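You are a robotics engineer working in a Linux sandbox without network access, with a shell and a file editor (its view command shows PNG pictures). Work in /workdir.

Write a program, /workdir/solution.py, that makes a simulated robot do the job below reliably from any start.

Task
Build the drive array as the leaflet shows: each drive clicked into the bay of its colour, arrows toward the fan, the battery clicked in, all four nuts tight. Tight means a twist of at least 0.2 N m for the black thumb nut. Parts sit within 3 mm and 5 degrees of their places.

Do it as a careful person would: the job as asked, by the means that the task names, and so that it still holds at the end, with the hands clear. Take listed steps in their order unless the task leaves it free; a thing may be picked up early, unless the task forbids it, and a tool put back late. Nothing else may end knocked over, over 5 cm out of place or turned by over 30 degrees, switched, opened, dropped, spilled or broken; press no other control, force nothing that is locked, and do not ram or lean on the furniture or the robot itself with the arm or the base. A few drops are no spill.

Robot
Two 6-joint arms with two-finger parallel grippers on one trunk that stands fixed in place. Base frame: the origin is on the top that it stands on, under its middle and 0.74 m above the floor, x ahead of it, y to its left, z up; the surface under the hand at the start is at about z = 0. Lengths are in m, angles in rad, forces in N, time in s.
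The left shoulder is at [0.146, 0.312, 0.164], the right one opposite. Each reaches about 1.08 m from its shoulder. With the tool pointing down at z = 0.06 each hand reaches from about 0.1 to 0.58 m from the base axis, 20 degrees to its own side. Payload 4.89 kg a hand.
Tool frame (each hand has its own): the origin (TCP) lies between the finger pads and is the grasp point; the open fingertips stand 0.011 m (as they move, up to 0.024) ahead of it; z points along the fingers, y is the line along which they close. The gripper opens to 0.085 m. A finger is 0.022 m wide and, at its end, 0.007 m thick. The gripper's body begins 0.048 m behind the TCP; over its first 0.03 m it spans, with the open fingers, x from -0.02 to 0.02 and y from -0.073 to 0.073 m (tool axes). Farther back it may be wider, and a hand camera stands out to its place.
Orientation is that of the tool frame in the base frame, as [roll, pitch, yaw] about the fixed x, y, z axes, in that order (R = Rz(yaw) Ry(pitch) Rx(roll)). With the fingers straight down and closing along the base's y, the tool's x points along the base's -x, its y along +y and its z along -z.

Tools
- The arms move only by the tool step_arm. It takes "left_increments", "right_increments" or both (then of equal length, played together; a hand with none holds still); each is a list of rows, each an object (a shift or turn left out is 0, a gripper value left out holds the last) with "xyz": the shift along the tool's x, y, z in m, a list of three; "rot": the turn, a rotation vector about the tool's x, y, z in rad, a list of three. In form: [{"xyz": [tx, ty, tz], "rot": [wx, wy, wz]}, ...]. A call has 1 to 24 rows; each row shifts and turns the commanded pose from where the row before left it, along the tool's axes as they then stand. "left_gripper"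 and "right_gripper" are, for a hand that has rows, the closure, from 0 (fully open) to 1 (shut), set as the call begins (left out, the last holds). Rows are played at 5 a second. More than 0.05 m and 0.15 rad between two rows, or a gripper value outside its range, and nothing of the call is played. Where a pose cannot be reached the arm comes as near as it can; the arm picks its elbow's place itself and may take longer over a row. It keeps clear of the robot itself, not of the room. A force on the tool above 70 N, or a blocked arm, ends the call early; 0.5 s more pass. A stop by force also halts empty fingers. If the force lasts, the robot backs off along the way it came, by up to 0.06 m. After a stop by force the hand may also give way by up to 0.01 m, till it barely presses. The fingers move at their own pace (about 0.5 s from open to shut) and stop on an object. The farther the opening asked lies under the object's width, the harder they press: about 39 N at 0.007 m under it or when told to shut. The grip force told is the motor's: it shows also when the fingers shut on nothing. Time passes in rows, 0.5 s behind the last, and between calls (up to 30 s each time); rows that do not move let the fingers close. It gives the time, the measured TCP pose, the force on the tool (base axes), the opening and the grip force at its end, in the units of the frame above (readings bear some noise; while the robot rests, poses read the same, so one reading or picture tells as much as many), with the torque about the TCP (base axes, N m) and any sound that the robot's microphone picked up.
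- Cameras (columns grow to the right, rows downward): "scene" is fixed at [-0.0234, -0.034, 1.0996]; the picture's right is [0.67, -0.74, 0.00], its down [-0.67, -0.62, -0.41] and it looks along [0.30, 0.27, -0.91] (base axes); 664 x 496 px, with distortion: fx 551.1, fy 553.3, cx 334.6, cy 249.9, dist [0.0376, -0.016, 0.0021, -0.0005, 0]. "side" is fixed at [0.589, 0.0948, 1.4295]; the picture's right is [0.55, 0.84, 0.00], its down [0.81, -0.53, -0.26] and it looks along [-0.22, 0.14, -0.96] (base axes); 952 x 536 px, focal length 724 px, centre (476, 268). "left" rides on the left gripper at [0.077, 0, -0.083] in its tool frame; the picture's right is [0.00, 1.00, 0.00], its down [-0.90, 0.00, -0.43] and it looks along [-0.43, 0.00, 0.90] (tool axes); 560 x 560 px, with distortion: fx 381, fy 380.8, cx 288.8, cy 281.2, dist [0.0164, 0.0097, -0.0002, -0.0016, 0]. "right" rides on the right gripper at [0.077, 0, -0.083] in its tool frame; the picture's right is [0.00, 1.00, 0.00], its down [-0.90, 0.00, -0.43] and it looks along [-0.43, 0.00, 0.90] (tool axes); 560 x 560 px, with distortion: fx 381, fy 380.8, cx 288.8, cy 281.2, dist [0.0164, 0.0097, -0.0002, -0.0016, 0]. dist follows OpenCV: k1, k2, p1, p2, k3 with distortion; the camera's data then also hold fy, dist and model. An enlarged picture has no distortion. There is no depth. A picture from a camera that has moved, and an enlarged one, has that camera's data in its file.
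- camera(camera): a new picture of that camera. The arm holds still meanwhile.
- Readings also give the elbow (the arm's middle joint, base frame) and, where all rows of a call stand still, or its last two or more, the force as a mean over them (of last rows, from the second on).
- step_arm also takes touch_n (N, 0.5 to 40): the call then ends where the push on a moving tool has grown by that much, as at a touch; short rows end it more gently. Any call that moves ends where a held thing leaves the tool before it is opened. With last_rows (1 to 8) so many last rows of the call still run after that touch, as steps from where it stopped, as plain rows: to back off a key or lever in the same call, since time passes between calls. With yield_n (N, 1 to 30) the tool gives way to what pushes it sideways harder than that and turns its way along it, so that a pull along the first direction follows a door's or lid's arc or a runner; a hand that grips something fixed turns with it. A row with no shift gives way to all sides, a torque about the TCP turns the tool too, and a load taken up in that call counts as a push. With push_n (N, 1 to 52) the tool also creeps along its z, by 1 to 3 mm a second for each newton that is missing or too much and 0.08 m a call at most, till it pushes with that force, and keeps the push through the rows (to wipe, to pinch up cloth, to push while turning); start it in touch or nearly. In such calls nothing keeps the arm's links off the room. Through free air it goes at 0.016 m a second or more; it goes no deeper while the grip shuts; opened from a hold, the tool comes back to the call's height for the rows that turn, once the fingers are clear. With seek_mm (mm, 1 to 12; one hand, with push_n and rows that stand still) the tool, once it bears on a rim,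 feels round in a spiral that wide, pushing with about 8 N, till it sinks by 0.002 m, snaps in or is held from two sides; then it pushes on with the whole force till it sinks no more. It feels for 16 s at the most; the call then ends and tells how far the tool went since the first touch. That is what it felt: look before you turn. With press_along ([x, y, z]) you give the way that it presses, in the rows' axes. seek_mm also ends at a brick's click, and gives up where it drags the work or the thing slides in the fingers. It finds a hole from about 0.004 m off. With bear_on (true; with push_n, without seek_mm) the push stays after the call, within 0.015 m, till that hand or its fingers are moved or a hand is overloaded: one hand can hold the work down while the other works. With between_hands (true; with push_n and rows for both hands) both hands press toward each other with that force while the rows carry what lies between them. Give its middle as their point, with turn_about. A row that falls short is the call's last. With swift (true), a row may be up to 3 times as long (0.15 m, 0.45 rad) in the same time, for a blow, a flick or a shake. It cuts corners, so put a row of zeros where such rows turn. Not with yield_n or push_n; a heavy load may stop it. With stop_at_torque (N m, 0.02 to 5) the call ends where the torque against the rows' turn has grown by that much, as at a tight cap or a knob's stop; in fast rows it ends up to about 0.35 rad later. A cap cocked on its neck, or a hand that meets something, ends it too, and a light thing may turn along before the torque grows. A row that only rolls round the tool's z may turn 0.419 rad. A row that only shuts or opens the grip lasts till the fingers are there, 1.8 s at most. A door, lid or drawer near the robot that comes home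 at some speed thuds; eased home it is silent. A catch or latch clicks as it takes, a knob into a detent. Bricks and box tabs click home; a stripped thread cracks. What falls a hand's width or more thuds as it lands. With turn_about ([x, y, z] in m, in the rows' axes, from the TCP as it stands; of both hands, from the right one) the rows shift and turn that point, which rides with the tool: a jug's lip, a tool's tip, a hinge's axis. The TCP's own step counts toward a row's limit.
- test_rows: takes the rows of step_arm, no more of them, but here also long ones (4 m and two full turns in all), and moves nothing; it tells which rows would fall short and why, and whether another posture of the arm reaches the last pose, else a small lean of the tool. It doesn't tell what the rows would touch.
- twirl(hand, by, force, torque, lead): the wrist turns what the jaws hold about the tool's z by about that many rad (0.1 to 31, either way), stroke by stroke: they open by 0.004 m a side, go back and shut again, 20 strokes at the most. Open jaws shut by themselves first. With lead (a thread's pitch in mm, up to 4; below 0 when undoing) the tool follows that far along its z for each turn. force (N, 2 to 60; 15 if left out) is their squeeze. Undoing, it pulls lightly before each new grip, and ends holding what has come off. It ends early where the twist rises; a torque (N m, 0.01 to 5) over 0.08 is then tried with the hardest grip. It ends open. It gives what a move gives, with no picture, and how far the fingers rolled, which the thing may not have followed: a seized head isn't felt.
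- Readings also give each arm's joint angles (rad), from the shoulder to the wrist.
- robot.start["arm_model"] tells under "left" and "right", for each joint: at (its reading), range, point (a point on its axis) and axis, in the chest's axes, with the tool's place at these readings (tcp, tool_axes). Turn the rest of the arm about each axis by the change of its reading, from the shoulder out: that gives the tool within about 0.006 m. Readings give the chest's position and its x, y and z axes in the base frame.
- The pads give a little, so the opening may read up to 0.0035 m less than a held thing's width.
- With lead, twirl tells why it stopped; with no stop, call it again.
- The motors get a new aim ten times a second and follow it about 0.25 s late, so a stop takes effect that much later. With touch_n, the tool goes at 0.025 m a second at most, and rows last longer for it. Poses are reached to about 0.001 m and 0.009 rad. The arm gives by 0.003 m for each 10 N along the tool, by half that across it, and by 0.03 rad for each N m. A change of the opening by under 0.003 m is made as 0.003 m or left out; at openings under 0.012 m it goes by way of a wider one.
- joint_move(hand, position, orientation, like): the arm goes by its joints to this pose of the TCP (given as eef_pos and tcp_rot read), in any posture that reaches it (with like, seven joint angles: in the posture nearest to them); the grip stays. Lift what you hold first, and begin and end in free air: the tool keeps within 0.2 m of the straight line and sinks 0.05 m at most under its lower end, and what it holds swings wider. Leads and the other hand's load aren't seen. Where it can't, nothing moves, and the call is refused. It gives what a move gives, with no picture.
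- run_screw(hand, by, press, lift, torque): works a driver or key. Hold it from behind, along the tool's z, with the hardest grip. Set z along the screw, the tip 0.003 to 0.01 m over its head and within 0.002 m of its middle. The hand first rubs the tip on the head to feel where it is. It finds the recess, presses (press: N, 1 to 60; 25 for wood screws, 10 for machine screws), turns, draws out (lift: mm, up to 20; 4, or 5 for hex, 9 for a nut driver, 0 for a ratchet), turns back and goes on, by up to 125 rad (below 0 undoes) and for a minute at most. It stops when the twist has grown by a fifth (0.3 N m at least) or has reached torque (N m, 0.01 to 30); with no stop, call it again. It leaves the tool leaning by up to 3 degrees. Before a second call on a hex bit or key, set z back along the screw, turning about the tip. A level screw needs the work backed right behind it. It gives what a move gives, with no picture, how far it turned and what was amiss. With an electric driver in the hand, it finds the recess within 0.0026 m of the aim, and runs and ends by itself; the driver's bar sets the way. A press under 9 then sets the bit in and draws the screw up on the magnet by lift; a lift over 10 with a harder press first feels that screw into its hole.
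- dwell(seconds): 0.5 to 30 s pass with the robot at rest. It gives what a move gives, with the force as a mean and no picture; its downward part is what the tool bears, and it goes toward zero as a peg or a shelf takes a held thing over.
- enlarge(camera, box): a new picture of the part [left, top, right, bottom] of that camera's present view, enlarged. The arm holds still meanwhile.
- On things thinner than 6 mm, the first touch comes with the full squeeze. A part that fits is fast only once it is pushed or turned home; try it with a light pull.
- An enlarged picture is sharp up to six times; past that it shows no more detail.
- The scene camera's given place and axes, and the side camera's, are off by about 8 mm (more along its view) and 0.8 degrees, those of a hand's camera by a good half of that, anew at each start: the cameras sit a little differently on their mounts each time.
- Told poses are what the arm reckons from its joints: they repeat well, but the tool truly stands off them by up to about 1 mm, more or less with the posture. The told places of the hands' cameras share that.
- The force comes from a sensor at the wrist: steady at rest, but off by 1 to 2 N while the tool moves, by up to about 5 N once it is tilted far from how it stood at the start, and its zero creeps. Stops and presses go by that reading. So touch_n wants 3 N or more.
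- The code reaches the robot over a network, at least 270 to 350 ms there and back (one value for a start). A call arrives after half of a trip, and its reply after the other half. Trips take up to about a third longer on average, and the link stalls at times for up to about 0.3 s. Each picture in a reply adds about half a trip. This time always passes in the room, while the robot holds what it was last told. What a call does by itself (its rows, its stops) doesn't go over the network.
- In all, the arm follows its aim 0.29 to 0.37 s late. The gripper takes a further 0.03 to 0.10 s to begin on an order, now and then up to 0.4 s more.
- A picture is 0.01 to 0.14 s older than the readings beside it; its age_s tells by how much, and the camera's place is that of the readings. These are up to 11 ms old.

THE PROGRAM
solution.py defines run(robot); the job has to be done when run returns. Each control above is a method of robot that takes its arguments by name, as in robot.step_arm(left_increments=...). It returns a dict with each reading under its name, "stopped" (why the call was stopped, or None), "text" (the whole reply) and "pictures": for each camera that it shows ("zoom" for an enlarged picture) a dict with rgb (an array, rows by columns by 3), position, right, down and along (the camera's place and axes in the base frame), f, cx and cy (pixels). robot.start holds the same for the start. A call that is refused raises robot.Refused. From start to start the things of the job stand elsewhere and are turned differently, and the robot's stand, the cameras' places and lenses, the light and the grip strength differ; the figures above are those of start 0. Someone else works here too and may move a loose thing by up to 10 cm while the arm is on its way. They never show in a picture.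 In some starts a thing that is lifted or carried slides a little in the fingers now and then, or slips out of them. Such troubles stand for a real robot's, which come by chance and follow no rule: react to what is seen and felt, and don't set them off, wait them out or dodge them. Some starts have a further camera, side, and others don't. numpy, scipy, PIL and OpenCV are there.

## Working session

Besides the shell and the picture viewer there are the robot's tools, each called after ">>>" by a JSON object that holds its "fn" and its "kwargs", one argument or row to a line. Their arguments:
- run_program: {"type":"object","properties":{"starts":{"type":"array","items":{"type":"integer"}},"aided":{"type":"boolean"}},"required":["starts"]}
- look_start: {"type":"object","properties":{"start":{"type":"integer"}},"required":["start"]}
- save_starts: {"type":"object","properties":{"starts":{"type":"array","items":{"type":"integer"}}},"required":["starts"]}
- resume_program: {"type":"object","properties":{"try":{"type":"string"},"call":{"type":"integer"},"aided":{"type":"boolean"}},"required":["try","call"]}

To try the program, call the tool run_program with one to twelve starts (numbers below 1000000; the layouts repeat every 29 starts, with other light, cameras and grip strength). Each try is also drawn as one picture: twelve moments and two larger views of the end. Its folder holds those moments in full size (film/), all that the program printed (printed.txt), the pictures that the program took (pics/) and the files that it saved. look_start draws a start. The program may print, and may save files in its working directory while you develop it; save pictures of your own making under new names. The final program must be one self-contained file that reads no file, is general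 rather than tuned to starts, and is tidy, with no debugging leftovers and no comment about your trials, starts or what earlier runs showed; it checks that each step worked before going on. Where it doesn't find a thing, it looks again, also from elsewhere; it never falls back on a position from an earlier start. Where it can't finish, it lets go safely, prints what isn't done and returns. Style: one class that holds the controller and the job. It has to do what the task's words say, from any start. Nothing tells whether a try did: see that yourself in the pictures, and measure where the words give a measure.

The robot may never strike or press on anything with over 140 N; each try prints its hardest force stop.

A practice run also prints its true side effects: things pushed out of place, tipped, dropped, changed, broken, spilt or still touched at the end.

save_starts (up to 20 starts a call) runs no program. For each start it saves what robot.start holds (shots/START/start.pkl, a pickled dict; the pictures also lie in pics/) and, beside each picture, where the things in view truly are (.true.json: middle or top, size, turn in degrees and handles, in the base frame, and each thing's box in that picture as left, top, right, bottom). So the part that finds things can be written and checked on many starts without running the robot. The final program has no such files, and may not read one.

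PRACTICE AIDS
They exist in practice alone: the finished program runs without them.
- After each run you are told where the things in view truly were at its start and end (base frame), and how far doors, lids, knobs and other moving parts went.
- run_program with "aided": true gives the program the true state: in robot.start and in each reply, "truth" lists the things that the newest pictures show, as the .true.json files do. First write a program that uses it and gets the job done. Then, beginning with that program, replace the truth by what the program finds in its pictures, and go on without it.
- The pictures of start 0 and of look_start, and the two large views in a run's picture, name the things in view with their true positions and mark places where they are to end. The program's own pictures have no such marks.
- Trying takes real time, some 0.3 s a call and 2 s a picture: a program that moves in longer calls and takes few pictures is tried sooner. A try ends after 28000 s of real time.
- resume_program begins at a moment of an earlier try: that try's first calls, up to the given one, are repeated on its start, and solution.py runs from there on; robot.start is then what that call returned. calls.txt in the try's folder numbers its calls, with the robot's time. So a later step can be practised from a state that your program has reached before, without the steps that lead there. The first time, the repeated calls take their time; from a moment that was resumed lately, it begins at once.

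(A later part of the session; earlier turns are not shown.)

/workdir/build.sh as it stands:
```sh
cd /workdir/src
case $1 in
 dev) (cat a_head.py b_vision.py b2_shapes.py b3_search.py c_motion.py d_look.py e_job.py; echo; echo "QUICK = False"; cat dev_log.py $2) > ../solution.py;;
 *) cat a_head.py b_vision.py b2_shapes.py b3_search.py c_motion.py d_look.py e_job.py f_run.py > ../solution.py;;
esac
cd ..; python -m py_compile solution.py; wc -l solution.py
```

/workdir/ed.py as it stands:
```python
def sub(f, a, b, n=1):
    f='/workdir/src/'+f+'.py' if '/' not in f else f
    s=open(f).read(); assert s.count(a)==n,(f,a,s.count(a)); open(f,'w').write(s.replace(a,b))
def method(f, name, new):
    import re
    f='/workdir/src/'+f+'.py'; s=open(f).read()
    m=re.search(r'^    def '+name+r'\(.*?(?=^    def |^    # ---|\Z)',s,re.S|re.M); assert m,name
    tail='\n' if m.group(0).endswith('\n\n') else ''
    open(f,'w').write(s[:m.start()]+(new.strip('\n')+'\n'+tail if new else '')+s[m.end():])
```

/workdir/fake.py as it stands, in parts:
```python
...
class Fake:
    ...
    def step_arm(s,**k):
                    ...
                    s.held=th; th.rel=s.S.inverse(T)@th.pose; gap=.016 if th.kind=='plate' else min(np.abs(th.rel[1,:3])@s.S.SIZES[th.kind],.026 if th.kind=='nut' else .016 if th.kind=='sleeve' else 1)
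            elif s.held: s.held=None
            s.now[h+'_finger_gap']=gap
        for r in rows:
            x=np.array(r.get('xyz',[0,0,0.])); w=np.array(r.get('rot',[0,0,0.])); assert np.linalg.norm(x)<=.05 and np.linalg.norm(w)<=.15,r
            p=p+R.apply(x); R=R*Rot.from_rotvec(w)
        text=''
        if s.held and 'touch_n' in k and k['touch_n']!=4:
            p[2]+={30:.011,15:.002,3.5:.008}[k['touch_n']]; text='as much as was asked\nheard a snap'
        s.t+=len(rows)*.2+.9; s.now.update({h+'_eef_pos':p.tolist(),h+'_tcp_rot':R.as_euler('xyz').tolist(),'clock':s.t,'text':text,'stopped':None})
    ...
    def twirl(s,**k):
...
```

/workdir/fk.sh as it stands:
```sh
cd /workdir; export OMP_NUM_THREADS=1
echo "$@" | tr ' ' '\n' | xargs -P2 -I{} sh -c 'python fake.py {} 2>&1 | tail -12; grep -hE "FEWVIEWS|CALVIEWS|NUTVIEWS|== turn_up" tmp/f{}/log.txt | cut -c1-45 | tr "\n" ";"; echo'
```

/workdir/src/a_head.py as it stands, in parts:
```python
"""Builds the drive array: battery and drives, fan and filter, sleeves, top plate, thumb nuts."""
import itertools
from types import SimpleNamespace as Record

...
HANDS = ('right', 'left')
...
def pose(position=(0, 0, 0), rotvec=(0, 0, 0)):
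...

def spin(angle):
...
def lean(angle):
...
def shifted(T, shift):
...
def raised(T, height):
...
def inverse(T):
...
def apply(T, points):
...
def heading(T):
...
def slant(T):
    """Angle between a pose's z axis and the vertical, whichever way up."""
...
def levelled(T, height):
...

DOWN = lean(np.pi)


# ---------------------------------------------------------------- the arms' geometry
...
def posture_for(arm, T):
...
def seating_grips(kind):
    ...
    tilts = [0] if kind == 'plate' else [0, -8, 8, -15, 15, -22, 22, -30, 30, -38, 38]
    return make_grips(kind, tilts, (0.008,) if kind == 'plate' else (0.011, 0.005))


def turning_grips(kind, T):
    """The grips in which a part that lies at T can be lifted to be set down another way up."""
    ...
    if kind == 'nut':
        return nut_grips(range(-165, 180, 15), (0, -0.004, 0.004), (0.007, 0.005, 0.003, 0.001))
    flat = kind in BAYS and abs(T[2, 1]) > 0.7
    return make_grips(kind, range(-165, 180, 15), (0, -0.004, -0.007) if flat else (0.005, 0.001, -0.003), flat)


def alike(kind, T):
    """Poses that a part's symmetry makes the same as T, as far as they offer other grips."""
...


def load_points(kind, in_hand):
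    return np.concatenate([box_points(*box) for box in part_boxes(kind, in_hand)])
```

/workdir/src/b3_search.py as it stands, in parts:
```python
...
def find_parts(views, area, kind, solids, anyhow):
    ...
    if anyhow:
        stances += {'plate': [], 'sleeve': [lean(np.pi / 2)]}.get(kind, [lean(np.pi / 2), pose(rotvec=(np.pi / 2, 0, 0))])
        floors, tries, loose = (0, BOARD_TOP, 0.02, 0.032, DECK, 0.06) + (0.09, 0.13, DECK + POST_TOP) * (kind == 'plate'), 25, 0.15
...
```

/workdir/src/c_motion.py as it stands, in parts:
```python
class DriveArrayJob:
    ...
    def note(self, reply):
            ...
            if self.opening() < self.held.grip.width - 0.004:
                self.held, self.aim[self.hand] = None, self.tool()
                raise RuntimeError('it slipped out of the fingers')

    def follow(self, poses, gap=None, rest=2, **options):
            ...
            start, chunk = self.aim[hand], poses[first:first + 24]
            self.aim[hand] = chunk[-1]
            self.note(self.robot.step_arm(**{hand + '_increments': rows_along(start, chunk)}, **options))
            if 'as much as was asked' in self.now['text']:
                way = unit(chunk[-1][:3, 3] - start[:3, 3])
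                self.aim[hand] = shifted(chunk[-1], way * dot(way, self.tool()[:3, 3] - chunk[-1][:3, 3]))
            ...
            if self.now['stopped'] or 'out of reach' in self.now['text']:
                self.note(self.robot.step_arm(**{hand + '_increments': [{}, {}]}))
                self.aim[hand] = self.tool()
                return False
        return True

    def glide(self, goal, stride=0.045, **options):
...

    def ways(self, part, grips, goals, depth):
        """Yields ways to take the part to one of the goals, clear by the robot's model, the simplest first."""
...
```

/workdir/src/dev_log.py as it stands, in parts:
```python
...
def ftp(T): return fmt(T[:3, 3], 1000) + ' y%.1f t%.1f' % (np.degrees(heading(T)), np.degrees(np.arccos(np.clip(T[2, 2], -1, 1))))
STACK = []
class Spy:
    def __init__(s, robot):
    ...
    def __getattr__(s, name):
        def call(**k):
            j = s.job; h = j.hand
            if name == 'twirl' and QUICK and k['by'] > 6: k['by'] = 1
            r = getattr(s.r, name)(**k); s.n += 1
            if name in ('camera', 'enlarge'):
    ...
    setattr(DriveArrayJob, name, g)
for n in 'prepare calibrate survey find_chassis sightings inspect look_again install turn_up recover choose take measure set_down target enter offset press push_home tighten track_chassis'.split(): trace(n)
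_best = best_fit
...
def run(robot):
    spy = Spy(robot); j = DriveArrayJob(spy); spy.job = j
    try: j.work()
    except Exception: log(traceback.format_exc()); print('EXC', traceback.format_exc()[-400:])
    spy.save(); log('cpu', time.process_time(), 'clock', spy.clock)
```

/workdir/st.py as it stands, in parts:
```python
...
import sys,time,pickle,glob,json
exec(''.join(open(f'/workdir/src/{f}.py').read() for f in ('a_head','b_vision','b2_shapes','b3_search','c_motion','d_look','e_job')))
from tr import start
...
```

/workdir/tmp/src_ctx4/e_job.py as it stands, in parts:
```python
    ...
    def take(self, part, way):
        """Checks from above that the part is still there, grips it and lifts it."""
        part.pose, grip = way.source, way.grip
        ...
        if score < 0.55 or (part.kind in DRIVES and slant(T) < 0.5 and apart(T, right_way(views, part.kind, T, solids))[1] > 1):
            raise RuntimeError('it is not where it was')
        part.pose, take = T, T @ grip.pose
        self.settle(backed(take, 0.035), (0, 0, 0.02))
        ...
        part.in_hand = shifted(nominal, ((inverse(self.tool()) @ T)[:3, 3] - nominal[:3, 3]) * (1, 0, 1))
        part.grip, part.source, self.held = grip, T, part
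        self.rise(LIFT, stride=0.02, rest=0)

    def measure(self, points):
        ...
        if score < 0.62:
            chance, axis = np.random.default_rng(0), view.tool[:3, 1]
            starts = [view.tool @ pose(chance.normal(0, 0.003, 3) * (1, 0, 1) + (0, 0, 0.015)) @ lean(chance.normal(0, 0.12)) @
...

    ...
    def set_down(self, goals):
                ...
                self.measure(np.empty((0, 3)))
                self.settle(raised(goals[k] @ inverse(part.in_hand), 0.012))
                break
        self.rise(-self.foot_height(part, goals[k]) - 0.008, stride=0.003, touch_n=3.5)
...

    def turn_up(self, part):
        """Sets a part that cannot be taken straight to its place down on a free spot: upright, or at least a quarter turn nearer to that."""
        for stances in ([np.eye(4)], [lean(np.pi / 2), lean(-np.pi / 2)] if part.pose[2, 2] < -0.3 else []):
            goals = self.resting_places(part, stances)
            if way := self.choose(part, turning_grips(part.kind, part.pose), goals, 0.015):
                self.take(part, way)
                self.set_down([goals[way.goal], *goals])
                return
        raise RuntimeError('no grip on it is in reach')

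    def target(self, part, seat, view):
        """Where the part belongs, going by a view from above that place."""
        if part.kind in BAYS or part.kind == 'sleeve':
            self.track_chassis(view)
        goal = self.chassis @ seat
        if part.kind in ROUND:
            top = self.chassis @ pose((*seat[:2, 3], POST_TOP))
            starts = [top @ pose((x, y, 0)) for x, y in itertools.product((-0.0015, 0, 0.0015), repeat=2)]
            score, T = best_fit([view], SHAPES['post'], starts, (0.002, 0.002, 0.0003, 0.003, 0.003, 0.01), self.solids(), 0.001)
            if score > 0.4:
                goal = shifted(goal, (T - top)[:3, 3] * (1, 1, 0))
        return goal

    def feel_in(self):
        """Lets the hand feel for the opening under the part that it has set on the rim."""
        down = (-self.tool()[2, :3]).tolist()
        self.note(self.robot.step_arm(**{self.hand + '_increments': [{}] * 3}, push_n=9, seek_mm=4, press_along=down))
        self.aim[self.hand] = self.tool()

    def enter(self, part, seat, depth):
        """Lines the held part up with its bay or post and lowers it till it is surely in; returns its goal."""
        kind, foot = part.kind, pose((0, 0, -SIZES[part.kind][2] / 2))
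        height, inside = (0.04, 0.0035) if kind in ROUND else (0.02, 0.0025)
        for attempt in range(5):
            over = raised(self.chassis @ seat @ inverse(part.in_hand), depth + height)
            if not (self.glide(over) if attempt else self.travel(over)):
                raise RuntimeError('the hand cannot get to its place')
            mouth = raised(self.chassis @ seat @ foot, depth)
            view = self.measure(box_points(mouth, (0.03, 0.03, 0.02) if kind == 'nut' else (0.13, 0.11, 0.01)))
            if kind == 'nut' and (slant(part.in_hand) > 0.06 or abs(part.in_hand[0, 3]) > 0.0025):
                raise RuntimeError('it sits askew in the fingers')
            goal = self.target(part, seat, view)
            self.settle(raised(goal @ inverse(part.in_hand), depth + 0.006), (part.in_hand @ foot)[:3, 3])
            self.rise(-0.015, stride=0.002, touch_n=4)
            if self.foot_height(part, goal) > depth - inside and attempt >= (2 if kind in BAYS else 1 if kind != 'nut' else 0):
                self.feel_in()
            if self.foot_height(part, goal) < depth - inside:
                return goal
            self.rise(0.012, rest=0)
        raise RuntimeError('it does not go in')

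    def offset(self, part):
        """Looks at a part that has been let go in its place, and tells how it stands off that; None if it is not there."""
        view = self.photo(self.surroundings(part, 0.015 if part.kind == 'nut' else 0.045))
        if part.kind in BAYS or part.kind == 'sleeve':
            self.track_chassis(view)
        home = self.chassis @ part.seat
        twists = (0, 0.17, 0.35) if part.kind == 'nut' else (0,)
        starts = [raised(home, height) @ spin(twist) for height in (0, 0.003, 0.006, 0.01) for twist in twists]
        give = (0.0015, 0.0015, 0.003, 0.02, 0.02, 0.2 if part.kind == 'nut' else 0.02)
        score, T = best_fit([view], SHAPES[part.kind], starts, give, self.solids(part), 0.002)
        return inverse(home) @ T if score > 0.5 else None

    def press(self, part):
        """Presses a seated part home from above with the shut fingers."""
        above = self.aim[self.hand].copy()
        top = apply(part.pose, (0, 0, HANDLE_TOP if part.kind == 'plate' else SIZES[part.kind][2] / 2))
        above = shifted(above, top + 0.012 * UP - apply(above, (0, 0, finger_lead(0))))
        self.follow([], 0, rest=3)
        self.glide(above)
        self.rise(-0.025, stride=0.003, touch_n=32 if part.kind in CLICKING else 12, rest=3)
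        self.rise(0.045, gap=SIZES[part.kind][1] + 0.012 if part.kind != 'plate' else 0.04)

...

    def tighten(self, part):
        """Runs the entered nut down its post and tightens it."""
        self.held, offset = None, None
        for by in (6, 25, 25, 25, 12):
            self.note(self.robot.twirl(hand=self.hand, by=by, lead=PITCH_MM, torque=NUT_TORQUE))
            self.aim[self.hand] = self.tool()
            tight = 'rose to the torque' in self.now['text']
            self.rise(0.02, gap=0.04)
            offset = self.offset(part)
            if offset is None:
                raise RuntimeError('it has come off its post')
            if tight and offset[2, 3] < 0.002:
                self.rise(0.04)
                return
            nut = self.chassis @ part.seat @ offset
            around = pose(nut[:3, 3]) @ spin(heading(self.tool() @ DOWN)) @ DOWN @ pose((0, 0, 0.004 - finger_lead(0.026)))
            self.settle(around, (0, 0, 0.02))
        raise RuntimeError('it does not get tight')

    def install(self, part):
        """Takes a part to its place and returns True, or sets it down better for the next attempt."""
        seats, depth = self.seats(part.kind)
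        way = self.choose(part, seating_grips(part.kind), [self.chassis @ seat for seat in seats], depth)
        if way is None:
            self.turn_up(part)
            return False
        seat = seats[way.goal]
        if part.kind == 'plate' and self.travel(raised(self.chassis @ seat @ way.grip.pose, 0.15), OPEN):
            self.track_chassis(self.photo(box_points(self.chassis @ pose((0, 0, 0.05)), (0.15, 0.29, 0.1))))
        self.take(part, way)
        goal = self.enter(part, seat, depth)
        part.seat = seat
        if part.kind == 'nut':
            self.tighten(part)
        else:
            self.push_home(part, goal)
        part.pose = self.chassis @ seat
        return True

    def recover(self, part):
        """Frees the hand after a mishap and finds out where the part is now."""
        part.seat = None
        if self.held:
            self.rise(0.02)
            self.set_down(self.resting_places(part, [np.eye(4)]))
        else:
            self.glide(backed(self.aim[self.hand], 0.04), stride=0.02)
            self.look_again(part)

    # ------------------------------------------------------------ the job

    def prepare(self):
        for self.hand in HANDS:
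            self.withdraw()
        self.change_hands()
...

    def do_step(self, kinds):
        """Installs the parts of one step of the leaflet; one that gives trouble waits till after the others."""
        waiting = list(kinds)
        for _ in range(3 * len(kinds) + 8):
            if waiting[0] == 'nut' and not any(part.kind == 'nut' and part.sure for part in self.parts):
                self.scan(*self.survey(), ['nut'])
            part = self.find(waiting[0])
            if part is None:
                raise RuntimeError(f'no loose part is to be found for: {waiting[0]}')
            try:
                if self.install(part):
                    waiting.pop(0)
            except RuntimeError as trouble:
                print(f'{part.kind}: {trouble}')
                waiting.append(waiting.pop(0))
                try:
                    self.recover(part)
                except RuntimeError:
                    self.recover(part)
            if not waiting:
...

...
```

View /workdir/v/f.png

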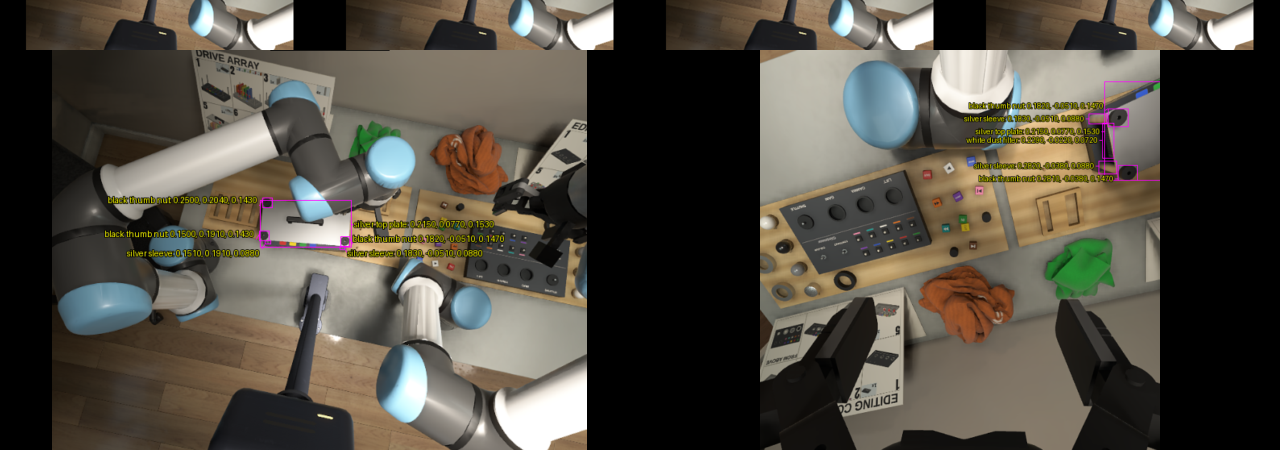

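```bash
cd /workdir && python - <<'EOF'
from ed import *
A,C,D,E='a_head','c_motion','d_look','e_job'
sub(A,"import itertools\n","import contextlib\nimport itertools\n")
sub(C,"""                self.held, self.aim[self.hand] = None, self.tool()
""","""                self.held.support, self.held, self.aim[self.hand] = 0, None, self.tool()
""")
sub(C,"""            self.aim[hand] = chunk[-1]
            self.note(self.robot.step_arm(**{hand + '_increments': rows_along(start, chunk)}, **options))
            if 'as much as was asked' in self.now['text']:
""","""            reply = self.robot.step_arm(**{hand + '_increments': rows_along(start, chunk)}, **options)
            self.aim[hand] = chunk[-1]
            self.note(reply)
            if 'as much as was asked' in self.now['text']:
""")
sub(C,"""                self.note(self.robot.step_arm(**{hand + '_increments': [{}, {}]}))
                self.aim[hand] = self.tool()
                return False
        return True
""","""                self.play([{}, {}])
                return False
        return True

    def play(self, rows, **options):
        \"\"\"Plays rows whose end the robot decides, and goes on from there.\"\"\"
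        self.note(self.robot.step_arm(**{self.hand + '_increments': rows}, **options))
        self.aim[self.hand] = self.tool()
""")
sub(E,"""            raise RuntimeError('it is not where it was')
""","""            part.support = 0
            raise RuntimeError('it is not where it was')
""")
sub(E,"is still there, grips it and lifts it.","is still there, and grips it.")
sub(E,"""        part.grip, part.source, self.held = grip, T, part
        self.rise(LIFT, stride=0.02, rest=0)
""","""        part.grip, part.source, self.held, self.heard = grip, T, part, ''

    def lift(self):
        if not self.rise(LIFT, stride=0.007, touch_n=15, rest=0):
            self.release()
            raise RuntimeError('it is stuck')
""")
sub(E,"chance, axis = np.random.default_rng(0), view.tool[:3, 1]","chance = np.random.default_rng(0)")
sub(E,"""                self.settle(raised(goals[k] @ inverse(part.in_hand), 0.012))
""","""                self.glide(raised(goals[k] @ inverse(part.in_hand), 0.012), stride=0.02)
""")
sub(E,"""                self.take(part, way)
                self.set_down([goals[way.goal], *goals])
""","""                self.take(part, way)
                self.lift()
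                self.set_down([goals[way.goal], *goals])
""")
method(E,'target','''
    def target(self, part, seat, view):
        """Where the part belongs, going by a view from above that place."""
        if part.kind in BAYS or part.kind == 'sleeve':
            self.track_chassis(view)
        if part.kind in ROUND:
            top = self.chassis @ pose((*seat[:2, 3], POST_TOP))
            for span in (1, 5):
                starts = [top @ pose((x, y, 0)) for x, y in itertools.product(np.arange(-span, span + 1) * 0.0015, repeat=2)]
                score, T = best_fit([view], SHAPES['post'], starts, (0.002, 0.002, 0.0003, 0.003, 0.003, 0.01), self.solids(), 0.001)
                if score > 0.55:
                    self.move_chassis(shifted(self.chassis, (T - top)[:3, 3]))
                if score > 0.55 or part.kind == 'sleeve':
                    break
            else:
                raise RuntimeError('its post is not to be seen')
        return self.chassis @ seat
''')
method(E,'feel_in','''
    def feel_in(self):
        """Lets the hand feel for the opening under the part that it has set on a rim."""
        self.play([{}] * 3, push_n=9, seek_mm=3, press_along=(-self.tool()[2, :3]).tolist())

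    def rock(self):
        """Wiggles the held plate under a light push, so that no corner stays caught on a post's shoulder."""
        moves = ('rot', (0, 0, 0.009)), ('xyz', (0, 0.001, 0)), ('xyz', (0.001, 0, 0))
        self.play([{key: [times * value for value in move]} for key, move in moves for times in (1, 0, -2, 0, 1, 0, 0)], push_n=5)
''')
method(E,'enter','''
    def enter(self, part, seat, depth):
        """Lines the held part up with its bay or post and lowers it till it is surely in."""
        kind, foot = part.kind, pose((0, 0, -SIZES[part.kind][2] / 2))
        rim = depth - (0.002 if kind == 'nut' else 0.0035)
        for attempt in range(5):
            over = raised(self.chassis @ seat @ inverse(part.in_hand), depth + (0.04 if kind in ROUND else 0.02))
            if not (self.glide(over) if attempt else self.travel(over)):
                raise RuntimeError('the hand cannot get to its place')
            mouth = raised(self.chassis @ seat @ foot, depth)
            view = self.measure(box_points(mouth, (0.03, 0.03, 0.02) if kind == 'nut' else (0.13, 0.11, 0.01)))
            if kind == 'nut' and (slant(part.in_hand) > 0.06 or abs(part.in_hand[0, 3]) > 0.0025):
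                raise RuntimeError('it sits askew in the fingers')
            goal = self.target(part, seat, view)
            self.settle(raised(goal @ inverse(part.in_hand), depth + 0.006), (part.in_hand @ foot)[:3, 3])
            self.rise(-0.015, stride=0.002, touch_n=4)
            if self.foot_height(part, goal) > rim and attempt >= (2 if kind in BAYS else 0 if kind == 'nut' else 1):
                self.feel_in()
                if kind in BAYS and self.foot_height(part, goal) < rim:
                    self.glide(raised(goal @ inverse(part.in_hand), self.foot_height(part, goal) + 0.002))
            if self.foot_height(part, goal) < rim and np.linalg.norm((part.pose - goal)[:2, 3]) < 0.005:
                return
            self.rise(max(depth - self.foot_height(part, goal), 0) + 0.012, rest=0)
        raise RuntimeError('it does not go in')
''')
method(E,'offset','''
    def offset(self, part):
        """Looks at a part that has been let go in its place, and tells how it stands off that."""
        frame = self.surroundings(part, 0.045 if part.kind in BAYS or part.kind == 'sleeve' else 0.015)
        views = self.views_round(part.pose[:3, 3], 0.33, frame) if part.kind == 'plate' else [self.photo(frame)]
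        if part.kind in BAYS or part.kind == 'sleeve':
            self.track_chassis(views[0])
        home = self.chassis @ part.seat
        twists = (0, 0.17, 0.35) if part.kind == 'nut' else (0,)
        starts = [raised(home, height) @ spin(twist) for height in (0, 0.003, 0.006, 0.01) for twist in twists]
        give = (0.0015, 0.0015, 0.003, 0.02, 0.02, 0.2 if part.kind == 'nut' else 0.02)
        score, T = best_fit(views, SHAPES[part.kind], starts, give, self.solids(part), 0.002)
        if score < 0.5:
            raise RuntimeError('it is not to be seen in its place')
        part.pose = T
        return inverse(home) @ T
''')
method(E,'press','''
    def press(self, part):
        """Presses a part in its bay home from above with the shut fingers."""
        top = apply(part.pose, (0, 0, SIZES[part.kind][2] / 2))
        self.glide(shifted(self.aim[self.hand], top + 0.03 * UP - apply(self.aim[self.hand], (0, 0, finger_lead(0)))), gap=0, rest=4)
        self.rise(-0.043, stride=0.003, touch_n=32 if part.kind in CLICKING else 12, rest=3)
        self.rise(0.05, gap=part.grip.gap)
''')
method(E,'push_home','''
    def push_home(self, part):
        """Pushes the entered part down, lets it go, and checks that it has clicked and sits in its place."""
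        clicks, goal = part.kind in CLICKING, self.chassis @ part.seat
        for _ in range(4):
            self.rise(-self.foot_height(part, goal) - (0.011 if clicks else 0.002), stride=0.004, touch_n=30 if clicks else 12, rest=3)
            if self.foot_height(part, goal) < 0.008:
                break
            if part.kind not in BAYS:
                self.feel_in()
        if part.kind == 'plate':
            self.rock()
        self.rise(self.tool()[2, 3] - self.aim[self.hand][2, 3] + 0.0005, rest=1)
        self.release()
        self.rise(0.06)
        for pressed in range(3):
            if is_home(part.kind, self.offset(part)) and (pressed == 2 or not clicks or 'snap' in self.heard):
                return
            if pressed == 2 or part.kind not in BAYS:
                raise RuntimeError('it does not sit in its place')
            self.press(part)
''')
method(E,'tighten','''
    def tighten(self, part):
        """Runs the entered nut down its post and tightens it."""
        self.held, arm = None, self.arms[self.hand]
        for _ in range(4):
            self.note(self.robot.twirl(hand=self.hand, by=25, lead=PITCH_MM, torque=NUT_TORQUE))
            self.aim[self.hand], tight = self.tool(), 'rose to the torque' in self.now['text']
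            above = posture_for(arm, raised(self.tool(), 0.02))
            above[5] = np.clip(above[5], arm.low[5] + 0.1, arm.high[5] - 0.1)
            self.glide(raised(self.tool(), 0.02) @ spin(posture_for(arm, raised(self.tool(), 0.02))[5] - above[5]), gap=0.04)
            if is_home('nut', self.offset(part)) and tight:
                self.rise(0.04)
                return
            upright = pose(part.pose[:3, 3]) @ spin(heading(self.tool() @ DOWN))
            self.settle(upright @ DOWN @ pose((0, 0, 0.004 - finger_lead(0.026))), (0, 0, 0.02))
        raise RuntimeError('it does not get tight')
''')
method(E,'install','''
    def install(self, part):
        """Takes a part to its place and returns True, or sets it down better for the next attempt."""
        seats, depth = self.seats(part.kind)
        begun = [seat for seat in seats if is_entered(part.kind, inverse(self.chassis @ seat) @ part.pose, depth)]
        way = self.choose(part, seating_grips(part.kind), [self.chassis @ seat for seat in begun or seats], depth)
        if way is None:
            self.turn_up(part)
            return False
        seat = (begun or seats)[way.goal]
        if part.kind == 'plate' and not begun and self.travel(raised(self.chassis @ seat @ way.grip.pose, 0.15), OPEN):
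            self.track_chassis(self.photo(box_points(self.chassis @ pose((0, 0, 0.05)), (0.15, 0.29, 0.1))))
        self.take(part, way)
        if not begun:
            self.lift()
            self.enter(part, seat, depth)
        part.seat = seat
        if part.kind == 'nut':
            self.tighten(part)
        else:
            self.push_home(part)
        part.pose = self.chassis @ seat
        return True
''')
method(E,'recover','''
    def recover(self, part):
        """Frees the hand after a mishap and finds out where the part is now."""
        self.forget(part)
        self.parts.append(part)
        part.seat = None
        if self.held:
            with contextlib.suppress(RuntimeError):
                self.rise(0.02)
                self.set_down(self.resting_places(part, [np.eye(4)]))
                return
        self.glide(backed(self.aim[self.hand], 0.04), stride=0.02)
        if not (part.support and self.inspect(part)):
            self.look_again(part)
''')
method(E,'do_step','''
    def do_step(self, kinds):
        """Installs the parts of one step of the leaflet; one that gives trouble waits till after the others."""
        waiting = list(kinds)
        for _ in range(3 * len(kinds) + 8):
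            part = self.find(waiting[0])
            if part is None:
                raise RuntimeError(f'no loose part is to be found for: {waiting[0]}')
            try:
                if self.install(part):
                    waiting.pop(0)
            except (RuntimeError, self.robot.Refused) as trouble:
                print(f'{part.kind}: {trouble}')
                waiting.append(waiting.pop(0))
                self.recover(part)
            if not waiting:
                return
        raise RuntimeError('too many attempts have failed')
''')
sub(A,"""def load_points(""",'''def is_entered(kind, offset, depth):
    """Whether a part that stands off its place by this offset has gone into its bay or onto its posts."""
    return (np.hypot(*offset[:2, 3]) < 0.004 and -0.004 < offset[2, 3] < depth - 0.002 and offset[2, 2] > 0.99 and
            (kind in ROUND or offset[0, 0] > 0.99))


def is_home(kind, offset):
    """Whether a part that stands off its place by this offset sits there. A sleeve's height shows only roughly from above."""
    corners = apply(offset, [(*post, 0) for post in POSTS])[:, 2]
    return (np.hypot(*offset[:2, 3]) < 0.0028 and offset[2, 3] < (0.009 if kind == 'sleeve' else 0.0028) and slant(offset) < 0.07 and
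            (kind != 'plate' or np.ptp(corners) < 0.0022))


def load_points(''')
EOF
python - <<'EOF'
import sys; sys.path.insert(0,'/workdir')
from st import *
j=DriveArrayJob(Record(start=start(0))); arm=j.arms['left']; T=j.tool('left')
print(posture_for(arm,T)[5],posture_for(arm,T@spin(.3))[5], arm.low[5])
arm=j.arms['right']; T=j.tool('right');print(posture_for(arm,T)[5],posture_for(arm,T@spin(.3))[5])
EOF
```

```text
0.6667156524541147 0.9667156524541148 -3.0043300000000004
0.5580980309445208 0.8580980309445209
```

```bash
cd /workdir && python - <<'EOF'
from ed import *
E='e_job'
sub(E,"""            above = posture_for(arm, raised(self.tool(), 0.02))
            above[5] = np.clip(above[5], arm.low[5] + 0.1, arm.high[5] - 0.1)
            self.glide(raised(self.tool(), 0.02) @ spin(posture_for(arm, raised(self.tool(), 0.02))[5] - above[5]), gap=0.04)
""","""            roll = posture_for(arm, self.tool())[5]
            self.glide(raised(self.tool(), 0.02) @ spin(np.clip(roll, arm.low[5] + 0.1, arm.high[5] - 0.1) - roll), gap=0.04)
""")
sub('/workdir/fake.py',"k['touch_n']!=4:","k['touch_n'] not in (4,15):")
sub('/workdir/fake.py',"{30:.011,15:.002,3.5:.008}","{30:.011,12:.002,3.5:.008}")
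L='dev_log'
sub(L,"""            if name == 'twirl' and QUICK and k['by'] > 6: k['by'] = 1
""","""            if s.clock > CAP: raise TimeoutError('dev cap')
""")
sub(L,"STACK = []\n","STACK = []; CAP = 2500\n")
sub(L,"""    try: j.work()
""","""    try:
        j.work()
        if CHECK:
            out = []
            for p in [p for p in j.parts if p.kind == 'nut' and p.seat is not None]:
                for k in (0, 1.57, -1.57, 3.14):
                    over = pose(p.pose[:3, 3]) @ spin(j.facing(p.pose[:3, 3]) + k) @ DOWN @ pose((0, 0, 0.004 - finger_lead(0.026)))
                    if j.travel(raised(over, 0.02), 0.04):
                        j.offset(p); j.settle(shifted(over, p.pose[:3, 3] - apply(over, (0, 0, finger_lead(0.026) - 0.004))), (0, 0, 0.02))
                        j.note(spy.twirl(hand=j.hand, by=2, lead=1.0, torque=0.22)); j.aim[j.hand] = j.tool(); j.rise(0.05, gap=0.04)
                        break
""")
sub(L,"""    except Exception: log""","""    except TimeoutError: print('CAP')
    except Exception: log""")
sub('/workdir/build.sh','echo "QUICK = False"','echo "CHECK = ${CHECK:-0}"')
EOF
CHECK=1 bash build.sh dev && bash fk.sh 0 4 9 15 20 22
```

```text
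1588 solution.py
0 plate: it does not sit in its place
0 plate: it does not sit in its place
0 plate: it does not sit in its place
0 plate: it does not sit in its place
0 plate: it does not sit in its place
0 plate: it does not sit in its place
0 plate: it does not sit in its place
0 plate: it does not sit in its place
0 plate: it does not sit in its place
0 plate: it does not sit in its place
0 Stopped: too many attempts have failed. Not done: plate, nut, nut, nut, nut.
0 clock 1018 calls 348 pics 137 cpu 34
CALVIEWS 7;CALVIEWS 7;
4 The drive array is built.
4 clock 1052 calls 282 pics 106 cpu 47
CALVIEWS 7;CALVIEWS 7;===== turn_up fan [392.0 -304.0 31.0] y-107.0;NUTVIEWS 4;NUTVIEWS 3;NUTVIEWS 3;===== turn_up nut [113.0 -40.0 8.0] y0.0 t0.0;NUTVIEWS 3;NUTVIEWS 3;
9 The drive array is built.
9 clock 1061 calls 289 pics 107 cpu 58
CALVIEWS 7;CALVIEWS 7;NUTVIEWS 3;===== turn_up nut [98.0 -223.0 8.0] y-0.0 t0.;NUTVIEWS 3;NUTVIEWS 3;===== turn_up nut [197.0 -242.0 17.0] y0.0 t0;NUTVIEWS 3;NUTVIEWS 3;NUTVIEWS 3;===== turn_up nut [374.0 -265.0 13.0] y3.0 t9;NUTVIEWS 3;
15 nut: no grip on it is in reach
15 nut: no grip on it is in reach
15 nut: no grip on it is in reach
15 nut: no grip on it is in reach
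15 nut: no grip on it is in reach
15 nut: no grip on it is in reach
15 nut: no grip on it is in reach
15 nut: no grip on it is in reach
15 nut: no grip on it is in reach
15 nut: no grip on it is in reach
15 Stopped: too many attempts have failed. Not done: nut.
15 clock 1112 calls 315 pics 141 cpu 70
CALVIEWS 7;CALVIEWS 7;NUTVIEWS 3;NUTVIEWS 3;===== turn_up nut [130.0 -92.0 15.0] y-139.6 ;NUTVIEWS 3;===== turn_up nut [97.5 -100.0 15.0] y100.5 t;NUTVIEWS 3;NUTVIEWS 3;NUTVIEWS 3;===== turn_up nut [97.5 -100.0 15.0] y100.5 t;NUTVIEWS 3;===== turn_up nut [97.5 -100.0 15.0] y100.5 t;NUTVIEWS 3;===== turn_up nut [97.5 -100.0 15.0] y100.5 t;NUTVIEWS 3;===== turn_up nut [97.5 -100.0 15.0] y100.5 t;NUTVIEWS 3;===== turn_up nut [97.5 -100.0 15.0] y100.5 t;NUTVIEWS 3;===== turn_up nut [97.5 -100.0 15.0] y100.5 t;NUTVIEWS 3;===== turn_up nut [97.5 -100.0 15.0] y100.5 t;NUTVIEWS 3;===== turn_up nut [97.5 -100.0 15.0] y100.5 t;NUTVIEWS 3;===== turn_up nut [97.5 -100.0 15.0] y100.5 t;NUTVIEWS 3;===== turn_up nut [97.5 -100.0 15.0] y100.5 t;NUTVIEWS 3;===== turn_up nut [97.5 -100.0 15.0] y100.5 t;NUTVIEWS 3;===== turn_up nut [97.5 -100.0 15.0] y100.5 t;NUTVIEWS 3;===== turn_up nut [97.5 -100.0 15.0] y100.5 t;NUTVIEWS 3;===== turn_up nut [97.5 -100.0 15.0] y100.5 t;NUTVIEWS 3;===== turn_up nut [97.5 -100.0 15.0] y100.5 t;NUTVIEWS 3;
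20 plate: it does not sit in its place
20 plate: it does not sit in its place
20 plate: it does not sit in its place
20 plate: it does not sit in its place
20 plate: it does not sit in its place
20 plate: it does not sit in its place
20 plate: it does not sit in its place
20 plate: it does not sit in its place
20 plate: it does not sit in its place
20 plate: it does not sit in its place
20 Stopped: too many attempts have failed. Not done: plate, nut, nut, nut, nut.
20 clock 1017 calls 348 pics 137 cpu 33
CALVIEWS 7;CALVIEWS 7;
22 The drive array is built.
22 clock 976 calls 261 pics 97 cpu 38
CALVIEWS 7;CALVIEWS 7;NUTVIEWS 3;NUTVIEWS 3;NUTVIEWS 3;===== turn_up nut [230.0 -170.0 13.0] y20.3 t;NUTVIEWS 3;NUTVIEWS 3;
```

```bash
cd /workdir && python - <<'EOF'
from ed import *
sub('/workdir/fake.py',"            elif s.held: s.held=None\n","""            elif s.held:
                if s.held.kind=='plate': s.held.pose=s.S.levelled(s.held.pose,s.held.pose[2,3])
                s.held=None
""")
EOF
grep -E "== (install|turn_up) nut|WAY" tmp/f15/log.txt | tail -62 | head -16 | cut -c1-170
cat > t18.py <<'EOF'
from t2 import *
from st import why,ftp
s=int(sys.argv[1]); j=setup(s)
for k in ['battery','yellow','blue','red','green','fan','filter','sleeve','plate']:
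    for p in [p for p in j.parts if p.kind==k]:
        p.seat=j.seats(k)[0][0]; p.pose=j.chassis@p.seat
print(ftp(j.bench))
for p in [p for p in j.parts if p.kind=='nut']: p.pose=p.pose@lean(np.radians(p.tilt)); print(ftp(p.pose))
p=[p for p in j.parts if p.kind=='nut'][int(sys.argv[2])]
j.parts=[q for q in j.parts if q.kind!='nut' or q is p]
for h in HANDS:
  for tilt in range(90,181,15):
    gs=nut_grips([tilt],[0],[.003]); gs=[g for g in gs if g.gap<.035]
    if gs: print(h,tilt,[why(j,h,T@g.pose,g.gap,j.obstacles(p)) for g in gs for T in alike('nut',p.pose)])
EOF
python t18.py 15 2
```

```text
WAY None
WAY None
===== install nut [97.5 -100.0 15.0] y100.5 t90.0
WAY None
===== turn_up nut [97.5 -100.0 15.0] y100.5 t90.0
WAY None
WAY None
===== install nut [97.5 -100.0 15.0] y100.5 t90.0
WAY None
===== turn_up nut [97.5 -100.0 15.0] y100.5 t90.0
WAY None
WAY None
===== install nut [97.5 -100.0 15.0] y100.5 t90.0
WAY None
===== turn_up nut [97.5 -100.0 15.0] y100.5 t90.0
WAY None
[227.5 140.    0. ] y0.0 t0.0
[104. -94.   8.] y-8.0 t0.0
[130. -92.  15.] y-163.0 t135.0
[ 327. -175.   17.] y-77.0 t0.0
[ 394. -182.   17.] y56.0 t0.0
right 90 ['lim3:1.57', 'lim3:1.57', 'lim3:1.57', 'lim3:1.57', 'lim3:1.57', 'lim3:1.57', 'lim3:1.57', 'lim3:1.57', 'lim3:-1.57', 'lim3:-1.57', 'lim0:nan', 'lim3:1.57']
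right 105 ['lim3:1.98', 'lim3:1.89', 'lim3:1.85', 'lim3:1.83', 'lim3:1.84', 'lim3:1.87', 'lim3:1.97', 'lim3:2.31', 'lim3:-2.48', 'lim3:-1.86', 'lim0:nan', 'lim3:2.11']
right 120 ['lim3:2.38', 'lim3:2.21', 'lim3:2.13', 'lim3:2.10', 'lim3:2.11', 'lim3:2.17', 'lim3:2.33', 'lim3:2.76', 'lim3:-2.67', 'lim3:-2.13', 'lim3:-3.03', 'lim3:2.68']
right 135 ['lim3:2.72', 'lim3:2.51', 'lim3:2.40', 'lim3:2.36', 'lim3:2.37', 'lim3:2.45', 'lim3:2.64', 'lim3:3.01', 'lim3:-2.74', 'lim3:-2.38', 'lim3:-2.57', 'lim3:3.10']
right 150 ['lim3:2.98', 'lim3:2.78', 'lim3:2.67', 'lim3:2.62', 'lim3:2.64', 'lim3:2.72', 'lim3:2.89', 'lim3:-3.13', 'lim3:-2.83', 'lim3:-2.63', 'lim3:-2.71', 'lim3:-3.01']
right 165 ['lim3:3.12', 'lim3:3.00', 'lim3:2.92', 'lim3:2.88', 'lim3:2.89', 'lim3:2.95', 'lim3:3.06', 'lim3:-3.09', 'lim3:-2.96', 'lim3:-2.88', 'lim3:-2.91', 'lim3:-3.02']
right 180 ['lim3:-3.14', 'lim3:3.14', 'lim3:3.14', 'lim3:3.14', 'lim3:3.14', 'lim3:3.14', 'lim3:3.14', 'lim3:-3.14', 'lim3:-3.14', 'lim3:-3.14', 'lim3:-3.14', 'lim3:-3.14']
left 90 ['lim1:nan', 'lim1:nan', 'lim1:nan', 'lim3:1.57', 'lim3:1.57', 'lim3:-1.57', 'lim3:-1.57', 'lim3:-1.57', 'lim3:-1.57', 'lim3:1.57', 'lim3:1.57', 'lim1:nan']
left 105 ['lim1:nan', 'lim1:nan', 'lim1:nan', 'lim3:1.96', 'lim3:2.33', 'lim3:-2.44', 'lim3:-1.90', 'lim3:-1.84', 'lim3:-2.01', 'lim3:-3.11', 'lim1:nan', 'lim1:nan']
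left 120 ['lim1:nan', 'lim1:nan', 'lim1:nan', 'lim2:0.23', 'lim3:2.74', 'lim3:-2.69', 'lim3:-2.19', 'lim3:-2.10', 'lim3:-2.34', 'lim3:-3.05', 'lim1:nan', 'lim1:nan']
left 135 ['lim1:nan', 'lim1:nan', 'lim1:nan', 'lim1:nan', 'lim3:2.97', 'lim3:-2.80', 'lim3:-2.44', 'lim3:-2.36', 'lim3:-2.57', 'lim3:-3.03', 'lim1:nan', 'lim1:nan']
left 150 ['lim1:nan', 'lim1:nan', 'lim1:nan', 'lim1:nan', 'lim3:3.09', 'lim3:-2.89', 'lim3:-2.67', 'lim3:-2.62', 'lim3:-2.76', 'lim1:nan', 'lim1:nan', 'lim1:nan']
left 165 ['lim1:nan', 'lim1:nan', 'lim1:nan', 'lim1:nan', 'lim1:nan', 'lim1:1.92', 'lim3:-2.90', 'lim3:-2.88', 'lim1:1.98', 'lim1:nan', 'lim1:nan', 'lim1:nan']
left 180 ['lim1:nan', 'lim1:nan', 'lim1:nan', 'lim1:nan', 'lim1:nan', 'lim1:nan', 'lim1:nan', 'lim1:nan', 'lim1:nan', 'lim1:nan', 'lim1:nan', 'lim1:nan']
```

```bash
cd /workdir && python - <<'EOF'
from ed import *
A,C,D,E='a_head','c_motion','d_look','e_job'
sub(A,"def turning_grips(kind, T):","def turning_grips(kind, T, tilts=range(-165, 180, 15)):")
sub(A,"return nut_grips(range(-165, 180, 15), ","return nut_grips(tilts, ")
sub(A,"return make_grips(kind, range(-165, 180, 15), ","return make_grips(kind, tilts, ")
method(E,'turn_up','''
    def turn_up(self, part):
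        """Sets a part that cannot be taken straight to its place down on a free spot: upright, or else on its side with room to turn it."""
        for stances in ([np.eye(4)], lying(part.kind)):
            goals = [goal for goal in self.resting_places(part, stances) if goal[2, 2] > 0.9 or self.can_turn(part, goal)]
            if way := self.choose(part, turning_grips(part.kind, part.pose), goals, 0.015):
                self.take(part, way)
                self.lift()
                self.set_down([goals[way.goal], *goals])
                return
        raise RuntimeError('no grip on it is in reach')
''')
sub(C,"""    def ways(self,""",'''    def can_turn(self, part, T):
        """Whether a hand could take a part that lay on its side at T in a grip that is good for standing it up."""
        grips = turning_grips(part.kind, T, (-45, 45))
        takes = T @ np.array([grip.pose for grip in grips])
        return any(self.clearance(hand, [*takes, *backed(takes, 0.05)], grips[0].gap, self.obstacles(part)).reshape(2, -1).min(0).max() > 0
                   for hand in HANDS)

    def ways(self,''')
sub(A,"""def alike(""",'''def lying(kind):
    """The turns that lay a part on one of its sides."""
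    return {'plate': [], 'sleeve': [lean(np.pi / 2)], 'nut': [lean(np.pi / 2)]}.get(kind, [pose(rotvec=turn) for turn in QUARTER_TURNS])


def alike(''')
sub(A,"DOWN = lean(np.pi)\n","DOWN = lean(np.pi)\nQUARTER_TURNS = np.pi / 2 * np.array([(0, 1, 0), (1, 0, 0), (0, -1, 0), (-1, 0, 0)])\n")
sub('b3_search',"stances += {'plate': [], 'sleeve': [lean(np.pi / 2)]}.get(kind, [lean(np.pi / 2), pose(rotvec=(np.pi / 2, 0, 0))])","stances += lying(kind)[:2]")
EOF
CHECK=1 bash build.sh dev && bash fk.sh 0 15 20 22 | cut -c1-400
```

```text
1601 solution.py
15 The drive array is built.
15 clock 1029 calls 278 pics 102 cpu 46
CALVIEWS 7;CALVIEWS 7;NUTVIEWS 3;NUTVIEWS 3;===== turn_up nut [130.0 -92.0 15.0] y-139.6 ;NUTVIEWS 3;===== turn_up nut [377.5 140.0 24.0] y-88.4 t;NUTVIEWS 3;NUTVIEWS 3;NUTVIEWS 3;
0 nut: no grip on it is in reach
0 nut: no grip on it is in reach
0 nut: no grip on it is in reach
0 nut: no grip on it is in reach
0 nut: no grip on it is in reach
0 nut: no grip on it is in reach
0 nut: no grip on it is in reach
0 nut: no grip on it is in reach
0 nut: no grip on it is in reach
0 nut: no grip on it is in reach
0 Stopped: too many attempts have failed. Not done: nut.
0 clock 1111 calls 314 pics 141 cpu 87
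CALVIEWS 7;CALVIEWS 7;NUTVIEWS 3;NUTVIEWS 3;NUTVIEWS 3;===== turn_up nut [359.0 -110.0 10.0] y-0.9 t;NUTVIEWS 3;NUTVIEWS 3;===== turn_up nut [458.0 -124.0 15.0] y24.4 t;NUTVIEWS 3;===== turn_up nut [458.0 -124.0 15.0] y24.4 t;NUTVIEWS 3;===== turn_up nut [458.0 -124.0 15.0] y24.4 t;NUTVIEWS 3;===== turn_up nut [458.0 -124.0 15.0] y24.4 t;NUTVIEWS 3;===== turn_up nut [458.0 -124.0 15.0] y24.4 t;NUT
20 The drive array is built.
20 clock 1024 calls 275 pics 102 cpu 46
CALVIEWS 7;CALVIEWS 7;NUTVIEWS 3;NUTVIEWS 3;NUTVIEWS 3;===== turn_up nut [234.0 -152.0 12.0] y2.4 t4;NUTVIEWS 3;NUTVIEWS 3;===== turn_up nut [311.0 -118.0 8.0] y-0.0 t0;NUTVIEWS 3;
22 The drive array is built.
22 clock 976 calls 261 pics 97 cpu 39
CALVIEWS 7;CALVIEWS 7;NUTVIEWS 3;NUTVIEWS 3;NUTVIEWS 3;===== turn_up nut [230.0 -170.0 13.0] y20.3 t;NUTVIEWS 3;NUTVIEWS 3;
```

```bash
cd /workdir && cat > t19.py <<'EOF'
from st import *
def plan(j,p):
    seats,depth=j.seats(p.kind); t=time.time()
    w=next(j.ways(p,seating_grips(p.kind),[j.chassis@g for g in seats],depth),None); tag='seat'
    if w is None:
        for tag,stances in (('up',[np.eye(4)]),('side',lying(p.kind))):
            goals=[g for g in j.resting_places(p,stances) if g[2,2]>.9 or j.can_turn(p,g)]
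            w=next(j.ways(p,turning_grips(p.kind,p.pose),goals,.015),None)
            if w: break
    return w,('NONE' if w is None else '%s %s cost %.2f gap %.0f grip %s take t%.0f put t%.0f'%(tag,w.hand,w.cost,w.grip.gap*1000,ftp(w.grip.pose@DOWN),np.degrees(slant(w.path[0])),np.degrees(slant(w.path[-1]))))+' %.0fs'%(time.time()-t)
if __name__=='__main__':
  for run in sys.argv[1:]:
    seen=[]
    for i in index(run):
        for k,p in enumerate(i['parts']):
            if p['kind']=='nut' and p['sure'] and p['seat'] is None and not i['held'][k] and p['pose'][2,3]<.03 and slant(p['pose'])+(p['pose'][2,2]<0)>.1 and all(np.linalg.norm(p['pose'][:3,3]-q)>.004 for q in seen):
                seen.append(p['pose'][:3,3]); j=job(run,i); print(run,i['n'],ftp(p['pose']),p['pose'][:3,2]*100,plan(j,j.parts[k])[1],flush=True)
EOF
python t19.py 010_start0 010_start9
```

```text
010_start0 461 [ 458.5 -123.9   14.4] y-122.1 t128.1 [  0.9 -78.7 -61.7] NONE 4s
010_start0 605 [360.  115.4  16.9] y133.3 t179.7 [  -0.3    0.4 -100. ] NONE 4s
010_start0 634 [ 465.5 -121.7   13.1] y-114.3 t148.3 [  0.2 -52.6 -85.1] NONE 3s
010_start0 660 [424.8 240.1  20.9] y1.3 t89.9 [   1.1 -100.     0.2] up left cost 1.69 gap 38 grip [10.5 -0.  20.2] y180.0 t30.0 take t60 put t30 4s
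010_start0 946 [ 359.6 -109.7    8.9] y57.5 t19.1 [  0.1 -32.7  94.5] seat left cost 1.09 gap 38 grip [ 0. -0. 24.] y180.0 t0.0 take t19 put t0 1s
010_start9 634 [ 374.9 -264.6   13.4] y2.5 t90.1 [  5.2 -99.9  -0.2] up right cost 1.79 gap 38 grip [14.  -0.  18.2] y180.0 t30.0 take t60 put t30 3s
```

```bash
cd /workdir && cat > t20.py <<'EOF'
from st import *
run,n=sys.argv[1],int(sys.argv[2]); i=[i for i in index(run) if i['n']==n][0]; j=job(run,i)
p=[p for p in j.parts if p.kind=='nut' and p.sure and p.seat is None][0]; print(ftp(p.pose))
R=j.resting_places(p,lying('nut')); G=[g for g in R if j.can_turn(p,g)]; print(len(R),len(G),np.unique(np.round([g[:3,3]*1000 for g in G]),axis=0))
boxes=j.obstacles(p); src=np.array(alike('nut',p.pose))
for g in turning_grips('nut',p.pose):
    if g.gap>.035: continue
    takes=src@g.pose; puts=np.array(G)@g.pose
    if takes[:,2,2].min()>-.4 or puts[:,2,2].min()>-.4 or g.pose[1,1]<0: continue
    a=j.clearance('left',takes,g.width,boxes); b=j.clearance('left',puts,g.gap,boxes)
    if min(a.max(),b.max())>-.003: print(ftp(g.pose@DOWN),'%.2f'%g.cost,why(j,'left',takes[a.argmax()],g.width,boxes),why(j,'left',puts[b.argmax()],g.gap,boxes))
EOF
python t20.py 010_start0 461; python t20.py 010_start0 605
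```

```text
[ 458.5 -123.9   14.4] y-122.1 t128.1
32 15 [[148. -40.  15.]
 [148.  40.  15.]
 [428. 160.  24.]
 [429. 240.  24.]]
[360.  115.4  16.9] y133.3 t179.7
32 13 [[148.  80.  15.]
 [428. 160.  24.]
 [429. 240.  24.]
 [429. 320.  24.]]
```

```bash
cd /workdir && cat > t20.py <<'EOF'
from st import *
run,n=sys.argv[1],int(sys.argv[2]); i=[i for i in index(run) if i['n']==n][0]; j=job(run,i)
p=[p for p in j.parts if p.kind=='nut' and p.sure and p.seat is None][0]; print(ftp(p.pose))
R=j.resting_places(p,lying('nut')); G=[g for g in R if j.can_turn(p,g)]
boxes=j.obstacles(p); src=np.array(alike('nut',p.pose)); best={}
for g in turning_grips('nut',p.pose):
    if g.gap>.035: continue
    takes=src@g.pose; puts=np.array(G)@g.pose
    if takes[:,2,2].min()>-.4 or puts[:,2,2].min()>-.4: continue
    a=j.clearance('left',takes,g.width,boxes); b=j.clearance('left',puts,g.gap,boxes)
    k=np.round(g.pose[:3,:3].ravel(),2).tobytes(); v=min(a.max(),b.max())
    if v>best.get(k,(-9,))[0]: best[k]=v,ftp(g.pose@DOWN),'%.2f'%g.cost,why(j,'left',takes[a.argmax()],g.width,boxes),why(j,'left',puts[b.argmax()],g.gap,boxes),'%.0f/%.0f'%(np.degrees(slant(takes[a.argmax()])),np.degrees(slant(puts[b.argmax()])))
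for v in best.values(): print(*v[1:])
EOF
python t20.py 010_start0 461; python t20.py 010_start0 605
```

```text
[ 458.5 -123.9   14.4] y-122.1 t128.1
[-15.    0.  -15.9] y180.0 t150.0 1.10 gb38/-31:-24.7 gb0/-2:-29.5 29/60
[ -9.2   0.  -12.9] y180.0 t135.0 0.18 gb38/-31:-28.0 gb0/-2:-2.2 23/45
[-12.7   0.  -10. ] y180.0 t120.0 0.26 gb38/-31:-34.6 gb12/-2:1.1 26/30
[-15.4   0.   -6.3] y180.0 t105.0 0.26 gb38/-31:-39.1 gb12/-3:4.0 35/15
[-17.   0.  -2.] y180.0 t90.0 0.33 gb38/-31:-41.1 gb8/-2:7.3 47/0
[-16.4   0.    6.4] y0.0 t75.0 0.10 lim3:-2.90 gb10/-2:5.0 23/15
[-16.4   0.    6.4] y180.0 t75.0 0.10 lim3:-2.90 gb12/-2:5.0 23/15
[-17.   0.  -2.] y180.0 t90.0 0.33 gb20/-31:-41.1 gb4/-3:7.3 47/0
[-19.3   0.   -7.3] y-0.0 t105.0 0.61 gb20/-31:-41.0 gb10/-2:7.9 35/15
[-12.7   0.  -10. ] y-0.0 t120.0 0.26 gb20/-31:-34.6 gb10/-3:1.1 26/30
[ -9.2   0.  -12.9] y-0.0 t135.0 0.18 gb20/-31:-28.0 gb10/-3:-1.0 23/45
[ -5.    0.  -14.7] y-0.0 t150.0 0.26 gb20/-31:-19.7 gb10/-2:-2.0 29/60
[360.  115.4  16.9] y133.3 t179.7
[-15.    0.  -15.9] y180.0 t150.0 1.10 gb0/-18:-6.5 gb0/-2:-29.5 30/60
[-16.3   0.  -14.3] y180.0 t135.0 1.02 gb11/-2:-3.5 gb0/-2:4.9 45/45
[-17.9   0.  -13. ] y180.0 t120.0 1.17 gb18/-23:-3.0 gb12/-2:6.3 60/30
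[-17.9   0.  -13. ] y-0.0 t120.0 1.17 gb0/-2:-38.8 gb10/-2:6.3 60/30
[-13.5   0.  -17.1] y-0.0 t135.0 1.10 gb0/-23:-16.0 gb10/-2:3.3 45/45
[-11.5   0.  -17.9] y-0.0 t150.0 1.02 gb29/-22:-3.1 gb10/-2:4.4 30/60
```

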